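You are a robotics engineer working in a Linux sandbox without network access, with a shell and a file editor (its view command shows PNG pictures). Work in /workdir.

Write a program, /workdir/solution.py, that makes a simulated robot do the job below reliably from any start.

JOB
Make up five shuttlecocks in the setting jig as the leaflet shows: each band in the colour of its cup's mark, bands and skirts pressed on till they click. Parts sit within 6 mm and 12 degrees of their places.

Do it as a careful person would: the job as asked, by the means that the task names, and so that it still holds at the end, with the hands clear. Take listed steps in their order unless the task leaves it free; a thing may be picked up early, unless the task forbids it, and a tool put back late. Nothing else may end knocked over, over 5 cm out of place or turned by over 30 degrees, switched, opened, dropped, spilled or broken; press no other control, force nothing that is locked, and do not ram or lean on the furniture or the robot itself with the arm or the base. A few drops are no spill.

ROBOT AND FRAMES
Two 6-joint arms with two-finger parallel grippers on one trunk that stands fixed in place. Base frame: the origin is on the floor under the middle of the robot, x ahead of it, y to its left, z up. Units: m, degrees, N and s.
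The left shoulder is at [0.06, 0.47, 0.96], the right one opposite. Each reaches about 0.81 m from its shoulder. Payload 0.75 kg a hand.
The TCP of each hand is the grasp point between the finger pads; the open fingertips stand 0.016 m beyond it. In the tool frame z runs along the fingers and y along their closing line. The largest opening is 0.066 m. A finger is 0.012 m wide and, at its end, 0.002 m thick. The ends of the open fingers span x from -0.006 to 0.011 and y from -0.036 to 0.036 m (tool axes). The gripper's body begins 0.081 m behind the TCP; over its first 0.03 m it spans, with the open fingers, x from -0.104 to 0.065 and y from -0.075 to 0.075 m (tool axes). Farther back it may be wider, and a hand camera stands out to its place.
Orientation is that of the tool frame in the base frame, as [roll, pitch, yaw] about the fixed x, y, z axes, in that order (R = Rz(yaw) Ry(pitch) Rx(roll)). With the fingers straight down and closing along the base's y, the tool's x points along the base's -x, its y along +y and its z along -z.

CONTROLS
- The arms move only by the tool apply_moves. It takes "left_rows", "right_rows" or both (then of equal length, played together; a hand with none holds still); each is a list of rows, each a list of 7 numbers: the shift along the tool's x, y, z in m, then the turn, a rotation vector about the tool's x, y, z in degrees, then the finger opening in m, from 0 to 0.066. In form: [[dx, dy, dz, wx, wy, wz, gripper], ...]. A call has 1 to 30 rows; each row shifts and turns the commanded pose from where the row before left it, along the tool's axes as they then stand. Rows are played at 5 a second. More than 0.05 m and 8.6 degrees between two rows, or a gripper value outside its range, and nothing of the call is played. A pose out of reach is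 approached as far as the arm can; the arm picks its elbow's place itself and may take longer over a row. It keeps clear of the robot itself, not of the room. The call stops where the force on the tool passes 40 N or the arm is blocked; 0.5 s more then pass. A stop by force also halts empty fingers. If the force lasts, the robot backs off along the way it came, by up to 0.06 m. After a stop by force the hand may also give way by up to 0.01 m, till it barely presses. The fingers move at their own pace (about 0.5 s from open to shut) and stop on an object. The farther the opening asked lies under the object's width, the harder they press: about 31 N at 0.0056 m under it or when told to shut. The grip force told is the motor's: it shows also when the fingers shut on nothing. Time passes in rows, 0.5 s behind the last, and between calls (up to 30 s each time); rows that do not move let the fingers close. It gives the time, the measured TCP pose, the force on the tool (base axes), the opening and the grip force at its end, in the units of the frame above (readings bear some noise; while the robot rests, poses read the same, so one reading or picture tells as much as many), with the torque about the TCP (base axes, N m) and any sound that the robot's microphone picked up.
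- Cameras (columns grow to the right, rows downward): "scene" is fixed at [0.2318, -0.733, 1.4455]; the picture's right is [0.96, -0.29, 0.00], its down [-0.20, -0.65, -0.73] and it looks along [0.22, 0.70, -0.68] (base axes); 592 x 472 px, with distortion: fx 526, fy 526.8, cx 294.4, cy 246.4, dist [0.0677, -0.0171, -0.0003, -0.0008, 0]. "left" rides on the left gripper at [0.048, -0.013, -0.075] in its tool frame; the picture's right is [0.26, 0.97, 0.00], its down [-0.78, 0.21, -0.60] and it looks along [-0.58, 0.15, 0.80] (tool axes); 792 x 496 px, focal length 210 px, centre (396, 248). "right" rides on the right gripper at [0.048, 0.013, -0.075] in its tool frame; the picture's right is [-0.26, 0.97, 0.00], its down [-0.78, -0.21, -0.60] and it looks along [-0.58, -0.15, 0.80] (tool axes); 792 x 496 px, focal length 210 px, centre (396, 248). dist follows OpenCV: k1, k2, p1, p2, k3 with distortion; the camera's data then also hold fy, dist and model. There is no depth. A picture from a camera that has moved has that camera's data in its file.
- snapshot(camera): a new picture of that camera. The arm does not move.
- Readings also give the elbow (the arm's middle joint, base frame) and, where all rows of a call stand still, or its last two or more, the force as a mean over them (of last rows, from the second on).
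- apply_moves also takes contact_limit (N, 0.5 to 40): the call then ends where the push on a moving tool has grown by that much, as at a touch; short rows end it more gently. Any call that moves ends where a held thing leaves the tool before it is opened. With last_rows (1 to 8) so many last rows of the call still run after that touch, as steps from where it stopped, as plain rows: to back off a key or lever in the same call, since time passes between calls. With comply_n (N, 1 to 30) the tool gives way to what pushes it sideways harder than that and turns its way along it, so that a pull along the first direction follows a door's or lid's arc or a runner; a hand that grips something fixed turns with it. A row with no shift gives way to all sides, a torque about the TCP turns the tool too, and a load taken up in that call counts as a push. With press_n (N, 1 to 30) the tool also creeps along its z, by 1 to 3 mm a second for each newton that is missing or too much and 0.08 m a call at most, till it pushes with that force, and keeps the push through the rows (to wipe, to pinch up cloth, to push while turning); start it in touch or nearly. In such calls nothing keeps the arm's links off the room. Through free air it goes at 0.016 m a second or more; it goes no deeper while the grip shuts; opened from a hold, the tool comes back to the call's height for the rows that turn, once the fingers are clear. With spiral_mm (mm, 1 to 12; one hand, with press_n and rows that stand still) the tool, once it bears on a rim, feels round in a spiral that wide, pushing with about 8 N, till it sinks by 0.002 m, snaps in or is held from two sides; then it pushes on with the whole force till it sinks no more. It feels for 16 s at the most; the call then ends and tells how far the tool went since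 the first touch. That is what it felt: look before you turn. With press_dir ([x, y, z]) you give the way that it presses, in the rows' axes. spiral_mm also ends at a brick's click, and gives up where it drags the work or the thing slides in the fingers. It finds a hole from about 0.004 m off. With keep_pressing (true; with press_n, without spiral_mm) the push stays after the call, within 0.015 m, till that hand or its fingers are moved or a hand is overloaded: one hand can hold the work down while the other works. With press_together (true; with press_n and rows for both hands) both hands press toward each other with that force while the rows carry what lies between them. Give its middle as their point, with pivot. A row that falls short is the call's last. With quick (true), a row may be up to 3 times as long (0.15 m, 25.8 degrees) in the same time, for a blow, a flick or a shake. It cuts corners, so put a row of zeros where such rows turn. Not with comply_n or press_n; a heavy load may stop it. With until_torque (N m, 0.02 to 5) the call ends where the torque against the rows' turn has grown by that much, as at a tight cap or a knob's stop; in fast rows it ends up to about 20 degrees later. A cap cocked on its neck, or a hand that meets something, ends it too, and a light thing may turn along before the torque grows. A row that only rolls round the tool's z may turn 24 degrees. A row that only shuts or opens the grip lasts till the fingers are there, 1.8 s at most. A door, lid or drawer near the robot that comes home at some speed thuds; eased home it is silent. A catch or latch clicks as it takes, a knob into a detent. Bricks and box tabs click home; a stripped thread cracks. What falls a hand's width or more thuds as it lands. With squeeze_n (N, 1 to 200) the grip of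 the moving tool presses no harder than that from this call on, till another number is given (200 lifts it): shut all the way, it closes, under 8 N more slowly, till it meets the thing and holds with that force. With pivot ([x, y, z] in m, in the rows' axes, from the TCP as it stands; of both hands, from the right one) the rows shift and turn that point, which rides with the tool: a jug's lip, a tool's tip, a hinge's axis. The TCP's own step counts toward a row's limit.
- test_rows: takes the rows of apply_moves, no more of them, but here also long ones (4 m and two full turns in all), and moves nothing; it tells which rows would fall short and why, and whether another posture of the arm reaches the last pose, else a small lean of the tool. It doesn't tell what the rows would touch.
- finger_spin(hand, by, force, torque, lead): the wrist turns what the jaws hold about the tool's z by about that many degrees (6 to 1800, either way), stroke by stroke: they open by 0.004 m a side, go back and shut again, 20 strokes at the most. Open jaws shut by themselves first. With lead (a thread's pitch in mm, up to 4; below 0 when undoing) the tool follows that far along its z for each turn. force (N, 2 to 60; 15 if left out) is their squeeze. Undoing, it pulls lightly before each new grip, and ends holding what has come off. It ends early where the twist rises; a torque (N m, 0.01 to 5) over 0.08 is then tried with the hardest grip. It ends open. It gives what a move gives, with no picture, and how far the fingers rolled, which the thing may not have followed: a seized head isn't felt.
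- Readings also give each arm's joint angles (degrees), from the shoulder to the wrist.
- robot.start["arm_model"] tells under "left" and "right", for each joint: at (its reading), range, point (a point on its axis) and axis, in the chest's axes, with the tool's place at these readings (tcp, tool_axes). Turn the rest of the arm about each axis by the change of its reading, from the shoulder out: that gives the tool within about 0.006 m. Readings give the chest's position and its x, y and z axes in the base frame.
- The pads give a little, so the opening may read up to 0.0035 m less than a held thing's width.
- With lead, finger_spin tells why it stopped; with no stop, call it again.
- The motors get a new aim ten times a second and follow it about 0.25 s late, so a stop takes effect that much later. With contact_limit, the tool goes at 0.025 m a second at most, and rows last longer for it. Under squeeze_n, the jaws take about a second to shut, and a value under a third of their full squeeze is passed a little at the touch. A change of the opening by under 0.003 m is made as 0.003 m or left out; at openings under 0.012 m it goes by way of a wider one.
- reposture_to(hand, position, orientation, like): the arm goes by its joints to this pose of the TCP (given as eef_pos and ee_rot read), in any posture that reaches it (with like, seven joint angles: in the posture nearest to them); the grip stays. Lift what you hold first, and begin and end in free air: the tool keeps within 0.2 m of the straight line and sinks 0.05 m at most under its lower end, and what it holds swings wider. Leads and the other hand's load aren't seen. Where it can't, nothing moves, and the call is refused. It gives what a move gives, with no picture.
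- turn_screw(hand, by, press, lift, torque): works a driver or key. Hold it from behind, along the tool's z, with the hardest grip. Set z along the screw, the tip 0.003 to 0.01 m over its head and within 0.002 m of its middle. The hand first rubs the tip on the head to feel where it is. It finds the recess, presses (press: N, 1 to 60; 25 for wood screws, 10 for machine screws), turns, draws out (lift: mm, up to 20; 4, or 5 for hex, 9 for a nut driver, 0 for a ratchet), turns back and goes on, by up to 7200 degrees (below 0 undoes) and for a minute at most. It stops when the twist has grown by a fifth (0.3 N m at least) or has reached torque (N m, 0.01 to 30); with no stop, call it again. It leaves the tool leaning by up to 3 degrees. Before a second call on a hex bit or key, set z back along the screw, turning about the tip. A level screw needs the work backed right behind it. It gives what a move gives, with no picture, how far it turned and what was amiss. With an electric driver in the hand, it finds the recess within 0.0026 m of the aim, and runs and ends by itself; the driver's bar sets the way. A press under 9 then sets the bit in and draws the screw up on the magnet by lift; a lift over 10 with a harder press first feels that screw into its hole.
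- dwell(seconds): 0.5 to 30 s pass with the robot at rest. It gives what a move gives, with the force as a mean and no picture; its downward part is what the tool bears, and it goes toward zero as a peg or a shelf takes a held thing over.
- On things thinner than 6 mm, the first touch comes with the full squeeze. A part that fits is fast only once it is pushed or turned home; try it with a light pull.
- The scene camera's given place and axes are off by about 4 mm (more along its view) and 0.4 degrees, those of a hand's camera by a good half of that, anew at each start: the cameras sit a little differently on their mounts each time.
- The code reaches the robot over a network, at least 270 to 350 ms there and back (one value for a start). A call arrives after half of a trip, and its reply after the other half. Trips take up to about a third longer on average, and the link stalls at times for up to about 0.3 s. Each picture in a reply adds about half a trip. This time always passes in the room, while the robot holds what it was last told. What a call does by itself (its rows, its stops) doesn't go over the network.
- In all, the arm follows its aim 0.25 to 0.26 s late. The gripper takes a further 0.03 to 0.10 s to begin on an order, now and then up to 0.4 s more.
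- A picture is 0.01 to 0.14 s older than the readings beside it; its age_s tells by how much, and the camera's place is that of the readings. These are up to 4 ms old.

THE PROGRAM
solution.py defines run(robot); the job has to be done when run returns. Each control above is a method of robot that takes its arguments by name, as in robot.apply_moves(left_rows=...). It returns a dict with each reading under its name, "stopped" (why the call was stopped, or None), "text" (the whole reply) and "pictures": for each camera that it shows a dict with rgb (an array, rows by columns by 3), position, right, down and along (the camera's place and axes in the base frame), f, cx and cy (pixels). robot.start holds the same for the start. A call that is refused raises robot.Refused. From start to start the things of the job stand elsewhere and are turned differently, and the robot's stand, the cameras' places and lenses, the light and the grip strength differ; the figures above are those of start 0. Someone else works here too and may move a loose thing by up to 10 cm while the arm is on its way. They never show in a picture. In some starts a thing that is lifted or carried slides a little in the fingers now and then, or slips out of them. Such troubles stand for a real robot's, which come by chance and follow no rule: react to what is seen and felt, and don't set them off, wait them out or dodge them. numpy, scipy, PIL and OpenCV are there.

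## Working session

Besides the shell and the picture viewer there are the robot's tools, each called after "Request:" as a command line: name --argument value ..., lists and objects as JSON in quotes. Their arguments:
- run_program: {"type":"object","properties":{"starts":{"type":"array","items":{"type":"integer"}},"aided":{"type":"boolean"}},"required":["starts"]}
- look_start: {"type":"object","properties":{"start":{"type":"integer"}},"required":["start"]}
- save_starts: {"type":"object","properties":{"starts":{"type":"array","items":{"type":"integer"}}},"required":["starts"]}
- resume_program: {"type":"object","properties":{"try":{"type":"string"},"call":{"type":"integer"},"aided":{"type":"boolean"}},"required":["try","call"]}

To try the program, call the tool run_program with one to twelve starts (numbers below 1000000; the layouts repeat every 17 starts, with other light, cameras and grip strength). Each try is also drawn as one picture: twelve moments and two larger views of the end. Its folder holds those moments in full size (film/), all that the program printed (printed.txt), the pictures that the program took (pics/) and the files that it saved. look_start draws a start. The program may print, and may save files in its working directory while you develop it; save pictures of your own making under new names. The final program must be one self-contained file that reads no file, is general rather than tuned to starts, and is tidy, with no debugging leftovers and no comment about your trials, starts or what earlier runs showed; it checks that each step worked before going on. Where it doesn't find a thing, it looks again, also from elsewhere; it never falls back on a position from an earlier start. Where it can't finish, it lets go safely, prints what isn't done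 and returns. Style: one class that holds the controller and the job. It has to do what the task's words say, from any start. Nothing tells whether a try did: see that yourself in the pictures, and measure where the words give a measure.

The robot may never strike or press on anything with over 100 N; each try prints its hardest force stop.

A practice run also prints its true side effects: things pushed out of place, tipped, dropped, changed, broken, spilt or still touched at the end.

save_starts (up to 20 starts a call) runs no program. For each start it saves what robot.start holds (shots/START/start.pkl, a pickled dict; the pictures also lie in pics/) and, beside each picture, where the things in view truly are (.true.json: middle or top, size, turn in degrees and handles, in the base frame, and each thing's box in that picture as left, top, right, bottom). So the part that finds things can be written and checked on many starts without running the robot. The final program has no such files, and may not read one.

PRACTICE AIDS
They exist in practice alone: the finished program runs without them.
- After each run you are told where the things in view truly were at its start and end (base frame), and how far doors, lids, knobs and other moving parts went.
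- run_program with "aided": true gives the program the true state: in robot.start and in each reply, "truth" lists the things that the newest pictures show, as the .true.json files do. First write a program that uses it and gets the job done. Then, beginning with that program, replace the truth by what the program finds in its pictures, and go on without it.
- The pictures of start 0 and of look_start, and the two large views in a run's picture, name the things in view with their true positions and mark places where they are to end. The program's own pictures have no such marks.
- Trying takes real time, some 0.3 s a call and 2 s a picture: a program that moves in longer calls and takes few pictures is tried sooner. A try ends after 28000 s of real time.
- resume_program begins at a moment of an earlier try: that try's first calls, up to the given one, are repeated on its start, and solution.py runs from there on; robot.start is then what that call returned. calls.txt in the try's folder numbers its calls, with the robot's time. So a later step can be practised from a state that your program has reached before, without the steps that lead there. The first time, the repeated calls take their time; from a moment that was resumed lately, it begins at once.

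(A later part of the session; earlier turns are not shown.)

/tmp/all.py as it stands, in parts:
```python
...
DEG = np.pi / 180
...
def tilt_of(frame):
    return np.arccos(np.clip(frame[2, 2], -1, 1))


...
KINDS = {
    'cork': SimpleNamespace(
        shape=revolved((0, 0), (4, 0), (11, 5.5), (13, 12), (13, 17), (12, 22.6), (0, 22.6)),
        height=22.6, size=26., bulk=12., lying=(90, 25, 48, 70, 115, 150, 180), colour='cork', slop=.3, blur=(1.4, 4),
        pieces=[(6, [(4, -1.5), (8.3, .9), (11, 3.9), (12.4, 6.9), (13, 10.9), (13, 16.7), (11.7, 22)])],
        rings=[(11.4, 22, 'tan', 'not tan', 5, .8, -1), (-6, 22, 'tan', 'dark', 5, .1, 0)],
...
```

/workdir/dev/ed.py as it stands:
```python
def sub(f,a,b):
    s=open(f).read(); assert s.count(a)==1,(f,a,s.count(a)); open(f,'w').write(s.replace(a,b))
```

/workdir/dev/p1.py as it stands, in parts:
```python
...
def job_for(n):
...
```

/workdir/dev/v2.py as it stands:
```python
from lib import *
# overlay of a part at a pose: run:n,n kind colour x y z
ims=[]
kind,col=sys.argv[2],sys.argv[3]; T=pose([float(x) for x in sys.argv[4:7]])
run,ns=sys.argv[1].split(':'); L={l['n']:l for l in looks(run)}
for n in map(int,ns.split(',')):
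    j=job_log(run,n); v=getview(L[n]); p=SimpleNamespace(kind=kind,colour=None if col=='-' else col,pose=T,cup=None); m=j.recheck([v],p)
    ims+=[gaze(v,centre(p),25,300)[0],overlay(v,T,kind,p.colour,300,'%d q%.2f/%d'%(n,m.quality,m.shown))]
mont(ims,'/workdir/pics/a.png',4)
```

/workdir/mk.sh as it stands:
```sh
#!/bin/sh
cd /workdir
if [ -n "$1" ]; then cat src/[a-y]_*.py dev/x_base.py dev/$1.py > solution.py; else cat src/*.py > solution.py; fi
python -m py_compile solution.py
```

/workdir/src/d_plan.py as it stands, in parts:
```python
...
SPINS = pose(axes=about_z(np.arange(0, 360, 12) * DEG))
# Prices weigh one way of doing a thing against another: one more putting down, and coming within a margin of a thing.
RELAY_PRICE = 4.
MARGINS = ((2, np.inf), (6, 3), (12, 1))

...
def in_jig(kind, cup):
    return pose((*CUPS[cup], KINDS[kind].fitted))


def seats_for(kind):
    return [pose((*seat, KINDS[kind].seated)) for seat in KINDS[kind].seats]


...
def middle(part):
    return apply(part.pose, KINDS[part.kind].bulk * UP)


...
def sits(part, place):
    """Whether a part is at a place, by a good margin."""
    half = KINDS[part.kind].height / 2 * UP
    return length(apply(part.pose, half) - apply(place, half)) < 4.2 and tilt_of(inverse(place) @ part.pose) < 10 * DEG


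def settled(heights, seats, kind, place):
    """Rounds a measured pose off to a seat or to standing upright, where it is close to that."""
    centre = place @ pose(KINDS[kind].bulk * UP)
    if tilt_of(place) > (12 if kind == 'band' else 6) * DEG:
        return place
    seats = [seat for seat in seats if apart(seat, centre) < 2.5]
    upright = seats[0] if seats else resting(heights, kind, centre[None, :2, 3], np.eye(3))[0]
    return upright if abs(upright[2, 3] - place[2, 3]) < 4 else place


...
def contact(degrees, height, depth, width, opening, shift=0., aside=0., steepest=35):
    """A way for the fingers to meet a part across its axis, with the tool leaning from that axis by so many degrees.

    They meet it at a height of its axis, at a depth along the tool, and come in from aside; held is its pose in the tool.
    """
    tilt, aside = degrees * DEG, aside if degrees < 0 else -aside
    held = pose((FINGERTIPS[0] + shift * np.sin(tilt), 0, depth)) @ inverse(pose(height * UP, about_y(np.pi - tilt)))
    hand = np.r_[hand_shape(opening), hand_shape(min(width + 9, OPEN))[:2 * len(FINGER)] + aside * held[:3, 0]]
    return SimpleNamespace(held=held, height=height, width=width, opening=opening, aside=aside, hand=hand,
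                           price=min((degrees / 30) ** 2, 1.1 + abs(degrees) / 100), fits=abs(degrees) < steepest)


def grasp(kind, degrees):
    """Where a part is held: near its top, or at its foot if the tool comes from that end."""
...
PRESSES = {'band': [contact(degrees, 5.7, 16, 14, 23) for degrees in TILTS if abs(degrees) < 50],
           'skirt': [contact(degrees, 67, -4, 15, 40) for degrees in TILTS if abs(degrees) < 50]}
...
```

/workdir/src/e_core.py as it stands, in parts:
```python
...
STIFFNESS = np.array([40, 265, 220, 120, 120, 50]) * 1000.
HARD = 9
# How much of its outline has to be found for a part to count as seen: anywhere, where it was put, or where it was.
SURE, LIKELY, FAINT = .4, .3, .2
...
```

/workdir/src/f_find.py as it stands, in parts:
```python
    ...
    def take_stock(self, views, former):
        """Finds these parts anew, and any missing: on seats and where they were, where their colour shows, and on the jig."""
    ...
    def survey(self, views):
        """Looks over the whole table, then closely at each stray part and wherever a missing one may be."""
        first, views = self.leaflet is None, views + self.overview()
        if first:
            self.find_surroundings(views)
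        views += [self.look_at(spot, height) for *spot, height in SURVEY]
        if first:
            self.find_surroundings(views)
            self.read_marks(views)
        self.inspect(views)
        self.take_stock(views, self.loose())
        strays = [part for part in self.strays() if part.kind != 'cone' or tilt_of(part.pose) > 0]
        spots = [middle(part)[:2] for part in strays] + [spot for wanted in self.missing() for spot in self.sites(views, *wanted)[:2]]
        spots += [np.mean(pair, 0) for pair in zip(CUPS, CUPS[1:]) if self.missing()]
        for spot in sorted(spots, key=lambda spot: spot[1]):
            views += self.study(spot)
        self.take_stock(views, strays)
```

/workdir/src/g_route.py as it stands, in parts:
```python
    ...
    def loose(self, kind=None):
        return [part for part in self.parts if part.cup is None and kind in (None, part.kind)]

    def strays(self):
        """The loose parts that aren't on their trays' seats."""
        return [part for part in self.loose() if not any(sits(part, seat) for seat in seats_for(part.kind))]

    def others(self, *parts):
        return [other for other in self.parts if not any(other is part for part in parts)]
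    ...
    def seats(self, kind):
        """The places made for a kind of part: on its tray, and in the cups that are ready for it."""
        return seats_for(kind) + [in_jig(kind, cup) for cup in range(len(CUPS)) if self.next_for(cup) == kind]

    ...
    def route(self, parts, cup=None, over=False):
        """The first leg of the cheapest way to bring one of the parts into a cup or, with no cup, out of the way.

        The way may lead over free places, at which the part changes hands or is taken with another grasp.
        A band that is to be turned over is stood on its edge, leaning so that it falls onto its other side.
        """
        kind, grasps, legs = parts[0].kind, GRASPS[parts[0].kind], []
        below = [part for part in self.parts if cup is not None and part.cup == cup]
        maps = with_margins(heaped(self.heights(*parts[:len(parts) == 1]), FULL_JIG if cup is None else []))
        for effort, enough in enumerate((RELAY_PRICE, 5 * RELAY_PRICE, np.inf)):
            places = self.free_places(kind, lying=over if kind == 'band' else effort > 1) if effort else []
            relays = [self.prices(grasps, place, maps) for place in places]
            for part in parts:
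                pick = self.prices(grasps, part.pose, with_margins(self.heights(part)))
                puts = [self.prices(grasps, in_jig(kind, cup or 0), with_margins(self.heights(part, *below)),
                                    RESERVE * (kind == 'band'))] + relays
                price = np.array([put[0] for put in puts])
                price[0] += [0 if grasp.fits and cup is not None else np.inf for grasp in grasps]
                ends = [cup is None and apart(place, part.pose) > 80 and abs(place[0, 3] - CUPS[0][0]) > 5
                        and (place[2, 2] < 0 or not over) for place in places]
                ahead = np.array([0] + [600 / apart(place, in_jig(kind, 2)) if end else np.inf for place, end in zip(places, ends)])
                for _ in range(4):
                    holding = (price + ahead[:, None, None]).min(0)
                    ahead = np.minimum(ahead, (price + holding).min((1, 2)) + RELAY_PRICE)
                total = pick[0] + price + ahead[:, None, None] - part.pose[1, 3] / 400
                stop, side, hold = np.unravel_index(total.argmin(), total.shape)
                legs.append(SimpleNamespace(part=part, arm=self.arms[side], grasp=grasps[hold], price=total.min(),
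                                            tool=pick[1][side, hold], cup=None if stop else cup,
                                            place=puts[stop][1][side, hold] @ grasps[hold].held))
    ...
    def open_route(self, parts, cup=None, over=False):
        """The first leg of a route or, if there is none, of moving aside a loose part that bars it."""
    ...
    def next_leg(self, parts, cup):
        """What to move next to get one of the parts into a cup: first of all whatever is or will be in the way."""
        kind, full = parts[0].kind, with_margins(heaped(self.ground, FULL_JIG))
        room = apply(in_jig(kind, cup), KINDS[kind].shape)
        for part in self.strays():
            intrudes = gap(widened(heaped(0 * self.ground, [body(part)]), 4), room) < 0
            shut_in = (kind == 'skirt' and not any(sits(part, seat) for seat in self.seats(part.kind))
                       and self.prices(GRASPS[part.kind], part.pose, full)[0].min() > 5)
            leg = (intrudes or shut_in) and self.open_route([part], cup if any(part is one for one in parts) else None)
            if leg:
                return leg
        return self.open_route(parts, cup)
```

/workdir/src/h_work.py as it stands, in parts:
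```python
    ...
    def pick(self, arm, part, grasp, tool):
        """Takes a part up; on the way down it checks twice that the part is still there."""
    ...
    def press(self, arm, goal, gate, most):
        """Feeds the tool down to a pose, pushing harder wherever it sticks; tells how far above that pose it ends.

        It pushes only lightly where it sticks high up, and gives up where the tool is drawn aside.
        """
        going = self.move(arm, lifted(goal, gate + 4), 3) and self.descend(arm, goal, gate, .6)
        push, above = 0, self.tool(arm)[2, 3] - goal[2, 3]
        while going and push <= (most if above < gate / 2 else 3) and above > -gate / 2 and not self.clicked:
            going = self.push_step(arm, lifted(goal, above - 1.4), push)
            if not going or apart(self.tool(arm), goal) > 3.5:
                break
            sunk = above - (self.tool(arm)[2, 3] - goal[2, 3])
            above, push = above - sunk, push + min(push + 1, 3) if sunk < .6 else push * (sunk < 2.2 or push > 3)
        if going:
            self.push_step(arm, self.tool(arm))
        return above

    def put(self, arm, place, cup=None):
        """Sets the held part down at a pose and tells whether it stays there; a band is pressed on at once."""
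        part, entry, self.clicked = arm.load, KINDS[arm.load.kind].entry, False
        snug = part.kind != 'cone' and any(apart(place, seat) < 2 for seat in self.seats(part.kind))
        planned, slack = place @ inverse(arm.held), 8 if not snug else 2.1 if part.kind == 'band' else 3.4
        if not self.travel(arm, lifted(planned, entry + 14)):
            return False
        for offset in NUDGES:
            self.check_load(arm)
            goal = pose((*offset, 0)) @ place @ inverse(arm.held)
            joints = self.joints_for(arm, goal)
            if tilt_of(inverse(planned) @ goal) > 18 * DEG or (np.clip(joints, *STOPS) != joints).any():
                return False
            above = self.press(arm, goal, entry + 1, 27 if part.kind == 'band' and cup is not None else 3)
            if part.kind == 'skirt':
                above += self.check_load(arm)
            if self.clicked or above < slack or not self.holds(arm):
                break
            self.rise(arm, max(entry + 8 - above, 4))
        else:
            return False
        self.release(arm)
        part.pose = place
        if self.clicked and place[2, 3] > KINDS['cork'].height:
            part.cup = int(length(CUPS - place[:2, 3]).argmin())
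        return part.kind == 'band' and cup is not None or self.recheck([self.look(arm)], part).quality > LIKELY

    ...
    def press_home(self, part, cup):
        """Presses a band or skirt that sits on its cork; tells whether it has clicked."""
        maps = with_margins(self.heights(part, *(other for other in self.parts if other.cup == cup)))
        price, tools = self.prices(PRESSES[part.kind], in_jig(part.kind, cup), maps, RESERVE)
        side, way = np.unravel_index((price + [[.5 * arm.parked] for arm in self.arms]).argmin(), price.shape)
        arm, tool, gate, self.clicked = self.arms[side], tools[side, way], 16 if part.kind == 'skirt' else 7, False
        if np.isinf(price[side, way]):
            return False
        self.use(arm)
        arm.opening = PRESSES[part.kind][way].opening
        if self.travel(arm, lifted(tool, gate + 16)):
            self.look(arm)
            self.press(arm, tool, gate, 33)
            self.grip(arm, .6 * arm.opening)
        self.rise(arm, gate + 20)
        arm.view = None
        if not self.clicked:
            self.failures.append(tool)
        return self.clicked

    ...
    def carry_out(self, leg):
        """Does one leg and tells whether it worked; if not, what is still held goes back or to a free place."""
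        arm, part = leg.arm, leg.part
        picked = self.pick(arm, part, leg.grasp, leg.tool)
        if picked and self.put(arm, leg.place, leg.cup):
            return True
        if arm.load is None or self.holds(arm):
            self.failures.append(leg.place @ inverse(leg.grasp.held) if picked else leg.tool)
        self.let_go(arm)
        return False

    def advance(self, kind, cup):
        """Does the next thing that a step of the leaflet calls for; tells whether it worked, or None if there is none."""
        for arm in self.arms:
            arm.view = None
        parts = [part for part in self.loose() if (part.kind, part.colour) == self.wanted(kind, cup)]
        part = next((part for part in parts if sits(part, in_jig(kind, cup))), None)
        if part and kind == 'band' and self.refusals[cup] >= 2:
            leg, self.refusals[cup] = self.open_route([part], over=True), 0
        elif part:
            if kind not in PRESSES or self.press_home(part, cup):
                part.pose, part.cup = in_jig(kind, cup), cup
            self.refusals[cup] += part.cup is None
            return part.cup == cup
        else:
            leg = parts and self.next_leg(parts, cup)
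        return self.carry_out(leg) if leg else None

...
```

View /workdir/pics/a.png

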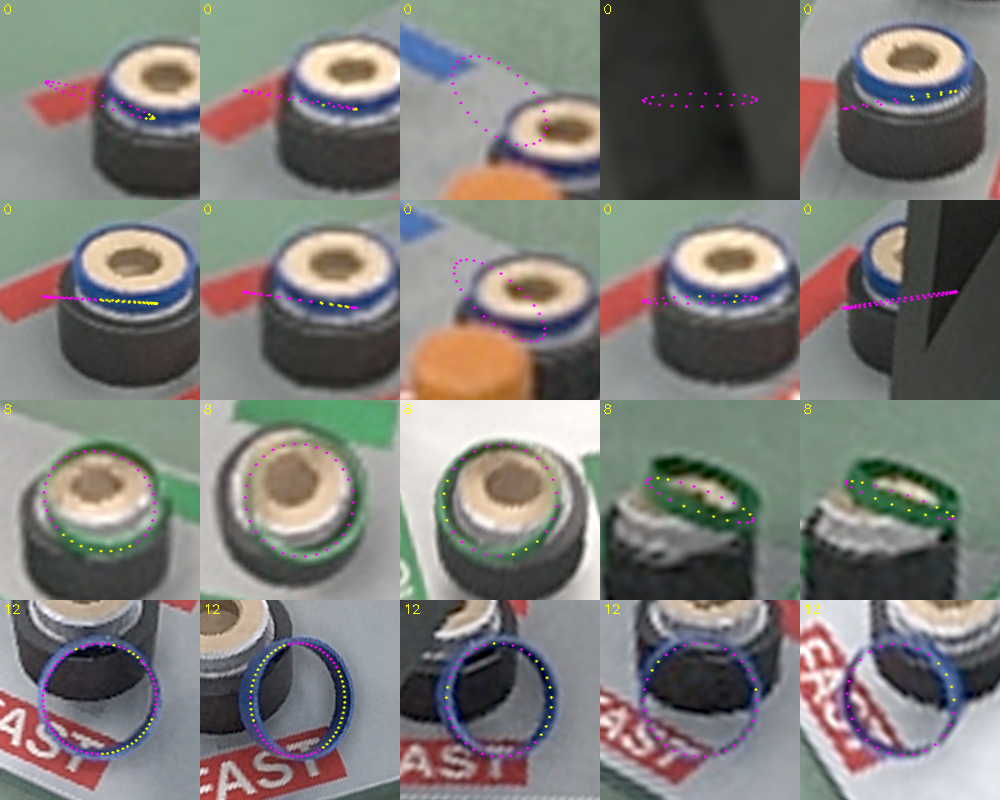

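```bash
cd /workdir/dev; python v2.py 028_start122:351,353,546 band red 130 20 25
```

```text
(no output)
```

View /workdir/pics/a.png

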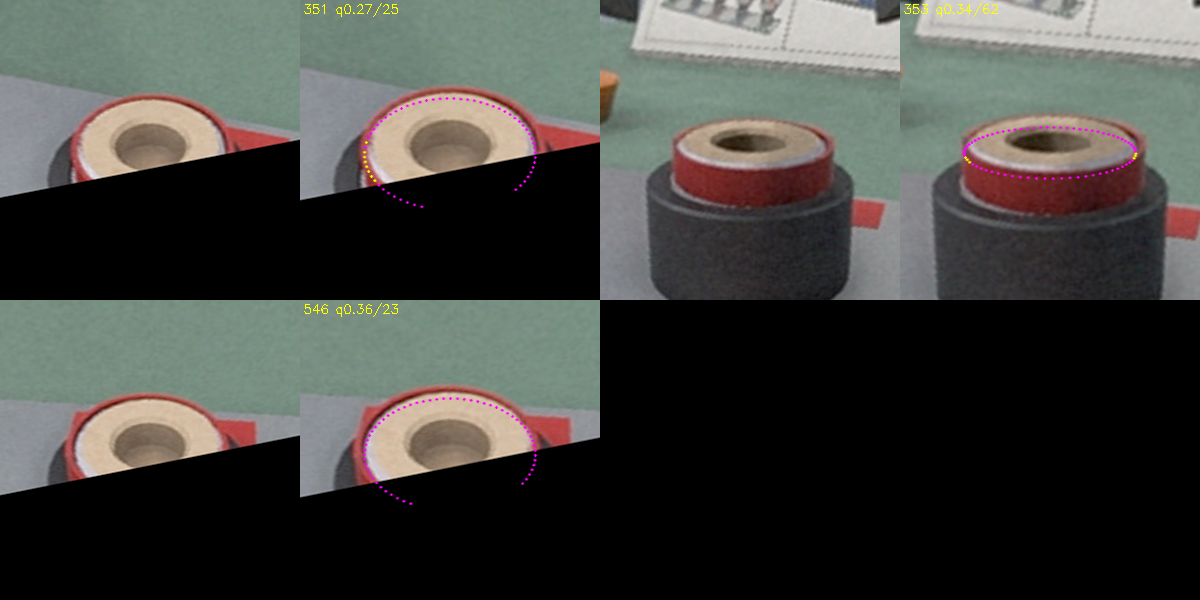

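```bash
cd /workdir/dev; cat p1.py; cat p2.py; ../sum.sh 024_start102 | grep -A3 'skirt' | cut -c1-260 | head -30
```

```text
"offline planner: p1.py N..."
from lib import *
def job_for(n):
    j=fake_job();j.failures=[];j.station=pose(origin(n));j.marks=['green','blue','red','blue','green']
    j.arms=[SimpleNamespace(name=k,load=None,errors=np.zeros(30)) for k in SHOULDER]
    j.find_surroundings([scene(n)]);j.ground[abs(GROUND[...,1])>480]=np.minimum(j.ground[abs(GROUND[...,1])>480],60)
    d=json.load(open(glob.glob(f'/workdir/shots/{n}/pics/*scene*.true.json')[0]));d=d if isinstance(d,list) else d['things']
    P=lambda k,T,c=None:SimpleNamespace(kind=k,colour=c,pose=T,cup=None)
    j.parts=[P(k,T) for k in('cork','skirt') for T in seats_for(k)]+[P('band',T,c) for T,c in zip(seats_for('band'),'blue green green blue red'.split())]
    j.parts+=[P('cone',pose(c*(1,1,0))) for nm,c,t in truth_parts(d,n) if 'cone' in nm]
    return j
def simulate(j,most=40):
    out=[]
    for k,c in STEPS:
      for _ in range(8):
        if j.next_for(c)!=k: break
        parts=[p for p in j.loose() if (p.kind,p.colour)==j.wanted(k,c)];sit=[p for p in parts if sits(p,in_jig(k,c))]
        if sit:
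            if k=='skirt': out.append('press:%.1f'%j.prices(PRESSES[k],in_jig(k,c),with_margins(j.heights(sit[0],*(o for o in j.parts if o.cup==c))),RESERVE)[0].min())
            sit[0].cup=c;continue
        leg=j.next_leg(parts,c)
        if not leg: return out+['STUCK']
        out.append('%s%s%s/%.0f:%.0f'%(leg.arm.name[0].upper(),leg.part.kind[:3],leg.cup if leg.cup is not None else '(%d,%d)'%tuple(leg.place[:2,3].round()),180-tilt_of(leg.grasp.held)/DEG,leg.price))
        leg.part.pose=leg.place
    return out
if __name__=='__main__':
    for n in sys.argv[1:]:
        t=time.time();j=job_log(*(lambda r,c:(r,int(c)))(*n.split(':'))) if ':' in n else job_for(int(n));out=simulate(j);print(n,len(out),'left',len(j.loose()),'%.0fs'%(time.time()-t),' '.join(out))
from lib import *
for run in ('024_start103','024_start105','024_start102'):
    j=job_log(run,40);j.parts=[p for p in j.parts if tilt_of(p.pose)==0]
    for k in KINDS: p=j.loose(k)[0] if k!='band' else j.loose(k)[-1];p.pose=in_jig(k,0);p.cup=0
    for c in range(1,5): p=j.loose('cork')[0];p.pose=in_jig('cork',c);p.cup=c
    b=j.loose('band')[0]
    for c in range(1,5):
        b.pose=in_jig('band',c);t=time.time();l=j.route([b],over=True)
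        print(run,c,l and (l.arm.name,round(180-tilt_of(l.grasp.held)/DEG),brief(l.place),round(l.price,1),(j.joints_for(l.arm,l.tool)/DEG).round(),(j.joints_for(l.arm,l.place@inverse(l.grasp.held))/DEG).round()),'%.0fs'%(time.time()-t))
 STOCK@36 missing [] (skirt, [65 276 7]/71, )
36 L cork [0 216 6] g0 >0 P-0.2/3 ok
64 L band green [0 -122 16] g27 >0 P-0.2/6! ok
89 L skirt [155 308 7] g0 >[65 308 7] P-0.1/3 ok
120 L skirt [65 276 7]/71 g48 >0 P0.4/3 ok TIPS2.0/12!  L1 ok
176 L cone [61 -28 0] g21 >0 P-0.4/3 ok
209 L cork [0 168 6] g8 >1 P-0.9/3 ok
236 L cork [0 72 6] g21 >2 P-0.6/3 ok
--
446 L skirt [200 392 7] g21 >[130 20 25] P0.9/3 ok
475 R skirt [130 20 25] g27 >4 P-0.6/3 ok TIPS1.3/18!  R7 ok
536 L skirt [110 392 7] g40 >3 P0.7/3 ok TIPS2.0/12!  R14 ok
600 L skirt [65 308 7] g21 >2 P-2.2/3 ok TIPS2.2/12!  L21 ok
660 L skirt [20 392 7] g8 >1 P0.0/3 ok TIPS1.9/21!  L8 ok
720 R cone [183 -290 0] g8 >[57 -25 0] P-1.3/3 ok
753 L cone [57 -24 0] g15 >1 P-0.3/3 ok
786 R cone [212 -177 0] g27 >2 P-1.5/3 ok
```

```bash
cd /workdir/dev; export OMP_NUM_THREADS=1; (python p1.py 024_start102:40 024_start105:40 024_start109:40 > /tmp/pa.txt 2>&1 &) ; python p1.py 024_start115:40 024_start118:40 028_start119:47 11 > /tmp/pb.txt 2>&1; sleep 20; cat /tmp/pa.txt /tmp/pb.txt; cd ..; ./sum.sh $(ls runs/*/log.txt | cut -d/ -f2 | grep -E '^0(19|2[1248])') | grep -E 'skirt.* g(4[0-9]|[5-9][0-9]|1[0-9][0-9]) ' | sed -E 's/ L\[[^]]*\] \[[^]]*\]//g' | cut -c1-200
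```

```text
024_start102:40 28 left 0 11s Lcor0/0:-0 Lban0/27:5 Lski(65,308)/0:1 Lski(130,188)/48:10 press:0.1 Lcon0/21:1 Lcor1/8:1 Lcor2/21:1 Rcor3/15:1 Rcor4/27:2 Lban1/21:4 Rban2/27:6 Rban3/8:3 Rban4/0:2 Lski(130,20)/21:7 Rski4/27:2 press:0.1 Lski3/40:5 press:0.5 Lski2/21:1 press:0.9 Lski1/8:-1 press:0.3 Rcon(57,0)/15:6 Lcon1/15:1 Rcon2/27:4 Rcon3/15:2 Rcon4/8:1
024_start105:40 30 left 0 11s Lcor0/0:-0 Lban0/21:3 Rcon(220,-380)/48:9 Lski0/0:-1 press:0.1 Lcon0/27:2 Lcor1/15:2 Lcor2/21:1 Rcor3/33:3 Lcor(0,24)/0:6 Rcor4/21:2 Lban1/21:4 Rban(57,-50)/15:9 Lban2/21:2 Rban3/27:6 Rban4/15:2 Lski(130,-64)/33:11 Rski4/27:3 press:0.6 Lski3/33:5 press:1.9 Lski2/21:1 press:0.9 Lski1/8:-0 press:0.4 Rcon(57,-50)/21:7 Lcon1/21:1 Rcon2/48:7 Rcon3/27:6 Rcon4/15:2
024_start109:40 29 left 0 10s Lcor0/0:-0 Lban0/21:3 Lski0/0:-1 press:0.1 Lcon0/8:0 Lcor1/15:2 Lcor2/21:1 Lcor3/33:5 Lcor(0,72)/56:21 Rcor4/33:4 Lban1/21:4 Rban(57,-50)/15:9 Lban2/21:2 Rban3/27:6 Rban4/15:2 Lski(130,-64)/33:11 Rski4/33:3 press:0.7 Lski3/40:5 press:2.0 Lski2/21:0 press:1.0 Lski1/8:-0 press:0.4 Rcon(57,-50)/21:7 Lcon1/21:1 Rcon2/48:7 Rcon3/33:4 Rcon4/15:2
024_start115:40 29 left 0 9s Lcor0/0:-0 Lban0/21:3 Lski0/0:-1 press:0.1 Lcon0/33:4 Lcor1/8:2 Lcor2/21:1 Rcor3/33:4 Lcor(0,24)/0:6 Rcor4/27:2 Lban1/21:4 Rban(57,-75)/15:9 Lban2/21:2 Rban3/27:6 Rban4/15:2 Lski(130,-64)/33:11 Rski4/33:3 press:0.7 Lski3/33:5 press:1.9 Lski2/21:1 press:0.8 Lski1/8:-0 press:0.3 Rcon(57,-50)/21:7 Lcon1/21:1 Rcon2/48:7 Rcon3/33:4 Rcon4/21:2
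024_start118:40 31 left 0 11s Lcor0/0:-0 Lban0/21:3 Rcon(57,-400)/48:9 Lski0/0:-1 press:0.1 Lcon0/21:1 Lcor1/8:2 Lcor2/21:1 Lcor3/33:5 Lcor(0,24)/0:6 Rcor4/27:2 Lban1/21:4 Rban(57,-75)/15:9 Lban2/21:2 Rban3/33:7 Rban4/21:3 Lski(130,-64)/33:12 Rski4/33:3 press:0.8 Lski3/33:5 press:1.9 Lski2/21:1 press:0.9 Lski1/8:-0 press:0.4 Rcon(57,-50)/21:7 Lcon1/21:1 Rcon(57,-75)/15:8 Lcon2/27:2 Rcon3/33:4 Rcon4/21:2
028_start119:47 28 left 0 11s Lcor0/0:-0 Lban0/27:4 Lski(65,308)/0:1 Lski(130,188)/48:10 press:0.1 Lcon0/21:1 Lcor1/8:1 Lcor2/21:1 Rcor3/15:1 Rcor4/27:2 Lban1/21:4 Rban2/27:6 Rban3/8:3 Rban4/0:2 Lski(130,20)/21:7 Rski4/27:2 press:0.1 Lski3/40:5 press:0.5 Lski2/21:1 press:0.9 Lski1/8:-1 press:0.3 Rcon(57,0)/15:6 Lcon1/15:1 Rcon2/27:4 Rcon3/15:2 Rcon4/8:1
11 28 left 0 10s Lcor0/0:-0 Lban0/27:4 Lski0/0:-1 press:0.1 Rcon(57,25)/15:6 Lcon0/8:0 Lcor1/8:2 Lcor2/21:1 Rcor3/15:1 Rcor4/27:2 Lban1/21:4 Rban2/27:7 Rban3/8:3 Rban4/0:2 Lski(130,20)/21:7 Rski4/27:2 press:0.1 Lski3/40:5 press:0.5 Lski2/21:1 press:0.9 Lski1/8:-0 press:0.3 Rcon(57,-25)/8:6 Lcon1/15:1 Rcon2/27:3 Rcon3/15:2 Rcon4/21:3
519 L skirt [231 436 7]/69 g56 >[130 -64 25] q0.2 w61.7 SLID P0.1/3 ok
849 L skirt [151 300 17]/78 g100 <854 stopped in row 1 (right hand): the held thing left the tool]>  FAILED STOCK@887 missing [('skirt', None)] (skirt, [151 299 14]/75, true [0 1 1]/78)
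887 L skirt [151 299 14]/75 g100 >[57 124 11] q0.3 w63.5 T[0.9 2.1 0.2]/74 SLID T[0.1 0.7 1.1]/74 P6.0/3 q0.3 w63.5 T[0. 0.2 1.]/73 SLID T[0.5 0.2 1.2]/73 P5.6/3 q0.3 w63.5 T[0.7 0.1 0.8]/73 P-2.6/3 o
501 L skirt [200 392 7] g40 >[130 -64 25] q0.2 w60.9 SLID P0.0/3 ok
569 L skirt [155 308 7] g40 >[130 -64 25] q0.2 w61.7 T[-0.7 -0.6 0.3]/0 SLID T[-1.8 0.3 1.4]/0 P-0.8/3 ok T[-0. 0. 0.9]/0
728 L skirt [132 -64 29]/22 g85  FAILED STOCK@784 missing [('skirt', None)] 
784 L skirt [65 308 7] g40 >[130 -64 25] P3.1/3 P-5.1/3 ok
867 L skirt [60 -71 9]/72 g48 >[130 -64 25] q0.4 w59.8 T[-4.3 -1.7 3.6]/8 SLID T[0.4 1. 0.8]/8 P17.8/0 q0.5 w59.6 T[-0.7 0.7 1.9]/3 SLID T[0.6 -0.1 -0.]/3 P15.3/0 q0.5 w59.2 T[0.1 -3.7 1.]/8 SLID T[-0
988 L skirt [20 392 7] g40 >[130 -64 25] q0.1 w59.6 T[2.6 5.6 5.9]/9 SLID T[-0.3 5.7 5.6]/9 P-1.2/3 ok T[6. -16. -4.1]/55
136 L skirt [65 276 7]/70 g48 >0 q0.1 w60.6 T[1.7 5.8 5.6]/4 P0.2/3 q0.1 w60.6 T[1.8 6.2 5.9]/3 FAILED STOCK@188 missing [] (skirt, [101 178 18]/80, true [0 -0 0]/80)
633 L skirt [20 392 7] g40 >3 P-0.4/3 ok T[0 0 1.9]/0 TIPS1.9/15!  R15 ok T[-1. 0 -0.1]/2
749 L skirt [101 178 18]/80 g56 >[20 392 7] P0.9/3 ok T[-0 0 0.5]/0
572 L skirt [110 392 7] g48 >3 <585 None [left hand out of reach, approached as far as the arm can: row 11 (row 11: joint 5 at its end (1 is at the shoulder); short by 0.01 m and 0> FAILED <586 None [
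629 L skirt [110 392 7] g40 >3 P0.8/3 ok T[0 0 1.9]/0 TIPS0.7/21!  R0 ok
664 R skirt [130 20 25] g48 >4 P0.0/3 ok TIPS2.1/12!  R15 ok
717 L skirt [155 308 7] g40 >3 P0.2/3 ok T[0 0 1.9]/0 TIPS4.6/12!  L40 ok T[0 0 -0.1]/0
569 L skirt [65 308 7] g40 >3 P0.5/3 ok T[0 0 1.9]/0 TIPS1.1/12!  R15 ok T[-1. 0 -0.1]/1
120 L skirt [65 276 7]/71 g48 >0 P0.4/3 ok TIPS2.0/12!  L1 ok
536 L skirt [110 392 7] g40 >3 P0.7/3 ok TIPS2.0/12!  R14 ok
583 R skirt [130 20 25] g48 >4 q0.2 w61.7 SLID P-2.8/3 q0.2 w61.7 SLID FAILED STOCK@658 missing [] (skirt, [90 -207 8]/71, )
688 R skirt [81 -277 8]/71 g56 >4 P0.7/3 ok TIPS2.0/12!  R21 ok
713 R skirt [130 20 25] g48 >4 q0.2 w62.0 SLID P2.7/3 q0.2 w62.0 SLID FAILED STOCK@784 missing [] (skirt, [126 -147 29]/11, )
838 L skirt [65 308 7] g40 >3 P0.3/3 ok TIPS4.7/15!  L40 ok
328 L skirt [64 276 8]/71 g48 >[130 20 25] P1.1/3 ok T[0 0 1.9]/0 TIPS3.5/12!  L21 ok T[-1. 1. -0.1]/2
```

```bash
cd /workdir/dev; export OMP_NUM_THREADS=1; python - <<'E'
from ed import sub
sub('../src/d_plan.py','''fits=abs(degrees) < steepest)''','''steep=abs(degrees) > steepest)''')
sub('../src/d_plan.py','''# Prices weigh one way of doing a thing against another: one more putting down, and coming within a margin of a thing.
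RELAY_PRICE = 4.
''','''# Prices weigh one way of doing a thing against another: one more putting down, going into the jig with a steep
# grasp, and coming within a margin of a thing.
RELAY_PRICE, STEEP_PRICE = 4., 12.
''')
sub('../src/g_route.py','''                price = np.array([put[0] for put in puts])
                price[0] += [0 if grasp.fits and cup is not None else np.inf for grasp in grasps]
''','''                price = np.array([put[0] for put in puts])
                price[[True] + [place[2, 3] == KINDS[kind].fitted for place in places]] += steep
''')
sub('../src/g_route.py','''                ahead = np.array([0] + [600''','''                ahead = np.array([np.inf if cup is None else 0] + [600''')
sub('../src/g_route.py','''        below = [part for part in self.parts if cup is not None''','''        steep = [STEEP_PRICE * grasp.steep for grasp in grasps]
        below = [part for part in self.parts if cup is not None''')
f='../src/h_work.py'
sub(f,'''        part = next((part for part in parts if sits(part, in_jig(kind, cup))), None)
        if part and kind == 'band' and self.refusals[cup] >= 2:
            leg, self.refusals[cup] = self.open_route([part], over=True), 0
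        elif part:
            if kind not in PRESSES or self.press_home(part, cup):
                part.pose, part.cup = in_jig(kind, cup), cup
            self.refusals[cup] += part.cup is None
            return part.cup == cup
        else:
''','''        part = next((part for part in parts if sits(part, in_jig(kind, cup))), None)
        upside_down = [part for part in parts if kind == 'band' and self.refusals[cup] >= 2 and strays(part)]
        if upside_down:
            leg = self.open_route(upside_down, over=True)
        elif part:
            if kind not in PRESSES or self.press_home(part, cup):
                part.pose, part.cup = in_jig(kind, cup), cup
            self.refusals[cup] += part.cup is None
            return part.cup == cup
        else:
''')
sub(f,'''        picked = self.pick(arm, part, leg.grasp, leg.tool)
''','''        picked = self.pick(arm, part, leg.grasp, leg.tool)
        if picked and tilt_of(leg.place) > 90 * DEG:
            self.refusals.clear()
''')
sub(f,'''        """Does the next thing that a step of the leaflet calls for; tells whether it worked, or None if there is none."""
''','''        """Does the next thing that a step of the leaflet calls for; tells whether it worked, or None if there is none.

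        A band that refuses twice to click is taken to be upside down.
        """
''')
sub(f,"27 if part.kind == 'band' and cup is not None else 3)","FIRM['band'] if part.kind == 'band' and cup is not None else LIGHT)")
sub(f,"self.press(arm, tool, gate, 33)","self.press(arm, tool, gate, FIRM[part.kind])")
sub(f,"(most if above < gate / 2 else 3)","(most if above < gate / 2 else LIGHT)")
sub(f,"(sunk < 2.2 or push > 3)","(sunk < 2.2 or push > LIGHT)")
sub('../src/e_core.py','''HARD = 9
''','''# Pushes in newtons: the most for setting a part down, the least that counts as hard, and the most for a click.
LIGHT, HARD, FIRM = 3, 9, {'band': 27, 'skirt': 33}
''')
sub('../src/g_route.py','''    def strays(self):
        """The loose parts that aren't on their trays' seats."""
        return [part for part in self.loose() if not any(sits(part, seat) for seat in seats_for(part.kind))]

''','')
sub('../src/g_route.py','for part in self.strays():','for part in filter(strays, self.loose()):')
sub('../src/d_plan.py','''def settled(''','''def strays(part):
    """Whether a part is off its tray's seats."""
    return not any(sits(part, seat) for seat in seats_for(part.kind))


def settled(''')
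sub('../src/f_find.py','''        strays = [part for part in self.strays() if part.kind != 'cone' or tilt_of(part.pose) > 0]
        spots = [middle(part)[:2] for part in strays] +''','''        odd = [part for part in self.loose() if (tilt_of(part.pose) > 0 if part.kind == 'cone' else strays(part))]
        spots = [middle(part)[:2] for part in odd] +''')
sub('../src/f_find.py','self.take_stock(views, strays)','self.take_stock(views, odd)')
E
(python p1.py 024_start102:40 024_start109:40 > /tmp/pa.txt 2>&1 &) ; python p2.py | cut -c1-150;  cat /tmp/pa.txt
```

```text
024_start103 1 ('right', 63, '[  55.  -402.    13.4]/106', np.float64(18.1), array([ 65.,  74.,  52., -87.,  48., 115.]), array([ 16.,  58.,  78., -21
024_start103 2 ('right', 63, '[  55.  -402.    13.4]/106', np.float64(17.3), array([  29.,   74.,   51.,   71.,   69., -116.]), array([ 16.,  58.,  78
024_start103 3 ('right', 63, '[  55.  -402.    13.4]/106', np.float64(17.2), array([  21.,   75.,   49.,   61.,   85., -122.]), array([ 16.,  58.,  78
024_start103 4 ('right', 63, '[  55.  -402.    13.4]/106', np.float64(17.3), array([  14.,   77.,   43.,   51.,  100., -128.]), array([ 16.,  58.,  78
024_start105 1 ('left', 63, '[ 59.  227.   13.4]/106', np.float64(20.3), array([ -52.,   76.,   46.,   71.,   72., -118.]), array([-45.,  55.,  86.,  
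024_start105 2 ('left', 63, '[ 59.  227.   13.4]/106', np.float64(20.9), array([ -55.,   74.,   50.,   81.,   55., -114.]), array([-45.,  55.,  86.,  
024_start105 3 ('right', 63, '[  55.  -398.    13.4]/106', np.float64(18.5), array([ 55.,  77.,  46., -79.,  47., 111.]), array([ 1., 68., 56., 31., 8
024_start105 4 ('right', 63, '[  55.  -398.    13.4]/106', np.float64(18.3), array([ 53.,  77.,  44., -70.,  65., 116.]), array([ 1., 68., 56., 31., 8
024_start102 1 ('left', 63, '[ 59.  202.   13.4]/106', np.float64(20.2), array([ -57.,   71.,   57.,   73.,   67., -125.]), array([-54.,  58.,  78.,  
024_start102 2 None 3s
024_start102 3 None 3s
024_start102 4 ('right', 63, '[ 220.  -307.1   13.4]/106', np.float64(19.5), array([  16.,   72.,   55.,   66.,   75., -123.]), array([ 1., 70., 51., 
024_start102:40 29 left 0 12s Lcor0/0:-0 Lban0/27:5 Lski(65,308)/0:1 Lski(155,308)/48:11 Lski0/0:-1 press:0.1 Lcon0/21:1 Lcor1/8:2 Lcor2/21:1 Rcor3/15:1 Rcor4/27:2 Lban1/21:4 Rban2/27:6 Rban3/8:3 Rban4/0:2 Lski(130,20)/21:7 Rski4/27:2 press:0.1 Lski3/40:5 press:0.5 Lski2/21:1 press:0.9 Lski1/8:-0 press:0.3 Rcon(57,0)/15:6 Lcon1/15:1 Rcon2/27:4 Rcon3/15:2 Rcon4/8:1
024_start109:40 29 left 0 10s Lcor0/0:-0 Lban0/21:3 Lski0/0:-1 press:0.1 Lcon0/8:0 Lcor1/15:2 Lcor2/21:1 Lcor3/33:5 Lcor(0,72)/56:21 Rcor4/33:4 Lban1/21:4 Rban(57,-50)/15:9 Lban2/21:2 Rban3/27:6 Rban4/15:2 Lski(130,-64)/33:11 Rski4/33:3 press:0.7 Lski3/40:5 press:2.0 Lski2/21:0 press:1.0 Lski1/8:-0 press:0.4 Rcon(57,-50)/21:7 Lcon1/21:1 Rcon2/48:7 Rcon3/33:4 Rcon4/15:2
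```

```bash
cd /workdir/dev; export OMP_NUM_THREADS=1; cat > p2.py <<'E'
from lib import *
from p1 import job_for
from multiprocessing import Pool
def one(n):
    j=job_for(n);o=str(n)
    for k in KINDS: p=j.loose(k)[0] if k!='band' else j.loose(k)[-1];p.pose=in_jig(k,0);p.cup=0
    for c in range(1,5): p=j.loose('cork')[0];p.pose=in_jig('cork',c);p.cup=c
    b=j.loose('band')[0]
    for c in range(1,5):
        b.pose=in_jig('band',c);t=time.time();l=j.open_route([b],over=True)
        o+=' | '+('%s %s g%d %s %.0f'%(l.arm.name[0],l.part.kind,round(180-tilt_of(l.grasp.held)/DEG),l.place[:2,3].round(),l.price) if l else 'None')+' %.0fs'%(time.time()-t)
    return o
with Pool(2) as P: print('\n'.join(P.map(one,range(17))))
E
time python p2.py
```

```text
0 | l band g63 [ 59. 202.] 20 2s | r cone g8 [ 140. -380.] 2 8s | r band g63 [  59. -277.] 20 1s | r band g63 [  59. -277.] 21 3s
1 | r band g63 [  55. -402.] 18 1s | r band g63 [  55. -402.] 18 1s | r band g63 [  55. -402.] 17 1s | r band g63 [  55. -402.] 17 1s
2 | r band g63 [  55. -327.] 18 2s | r band g63 [  55. -327.] 18 2s | r band g63 [  55. -327.] 18 2s | r band g63 [  55. -327.] 17 2s
3 | l band g63 [ 59. 227.] 20 1s | l band g63 [ 59. 227.] 21 3s | r band g63 [  55. -298.] 19 1s | r band g63 [  55. -298.] 19 1s
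4 | r band g63 [  55. -402.] 18 1s | r band g63 [  55. -402.] 18 1s | r band g63 [  55. -402.] 17 1s | r band g63 [  55. -402.] 17 1s
5 | r band g63 [  54. -400.] 18 2s | r band g63 [  54. -400.] 17 2s | r band g63 [  54. -400.] 17 2s | r band g63 [  54. -400.] 17 2s
6 | r band g63 [  54. -400.] 17 2s | r band g63 [  54. -400.] 17 2s | r band g63 [  54. -400.] 17 2s | r band g63 [  54. -400.] 17 2s
7 | l band g63 [ 59. 202.] 20 2s | l band g63 [ 59. 202.] 21 2s | r band g63 [  59. -327.] 20 1s | r band g63 [  59. -327.] 20 1s
8 | r band g63 [  54. -400.] 18 2s | r band g63 [  54. -400.] 17 2s | r band g63 [  54. -400.] 17 2s | r band g63 [  54. -400.] 17 2s
9 | r band g63 [  55. -402.] 18 2s | r band g63 [  55. -402.] 18 2s | r band g63 [  55. -402.] 17 2s | r band g63 [  55. -402.] 17 2s
10 | r band g63 [  54. -325.] 18 1s | r band g63 [  54. -325.] 18 1s | r band g63 [  54. -325.] 17 1s | r band g63 [  54. -325.] 17 1s
11 | l band g63 [ 59. 227.] 20 1s | l band g63 [ 59. 227.] 20 2s | r band g63 [  59. -152.] 21 2s | r band g63 [ 59. -77.] 23 2s
12 | l band g63 [ 59. 227.] 19 2s | r band g63 [  59. -302.] 20 2s | r band g63 [  59. -302.] 20 2s | r band g63 [  59. -302.] 20 1s
13 | l band g63 [ 59. 227.] 20 1s | l band g63 [ 59. 227.] 21 2s | l band g63 [ 59. 227.] 21 2s | r band g63 [  57. -403.] 19 1s
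14 | r band g63 [  54. -350.] 18 1s | r band g63 [  54. -350.] 18 1s | r band g63 [  54. -350.] 17 1s | r band g63 [  54. -350.] 17 1s
15 | r band g63 [  54. -400.] 18 1s | r band g63 [  54. -400.] 17 1s | r band g63 [  54. -400.] 17 1s | r band g63 [  54. -400.] 17 1s
16 | l band g63 [ 59. 227.] 20 1s | r cone g15 [  57. -400.] 3 8s | r band g63 [  57. -403.] 20 1s | r cone g15 [  57. -400.] 3 11s
real	1m17.890s
user	2m16.101s
sys	0m0.595s
```

```bash
cd /workdir && ./mk.sh x8 && cp -r src old/src_029
```

```text
(no output)
```

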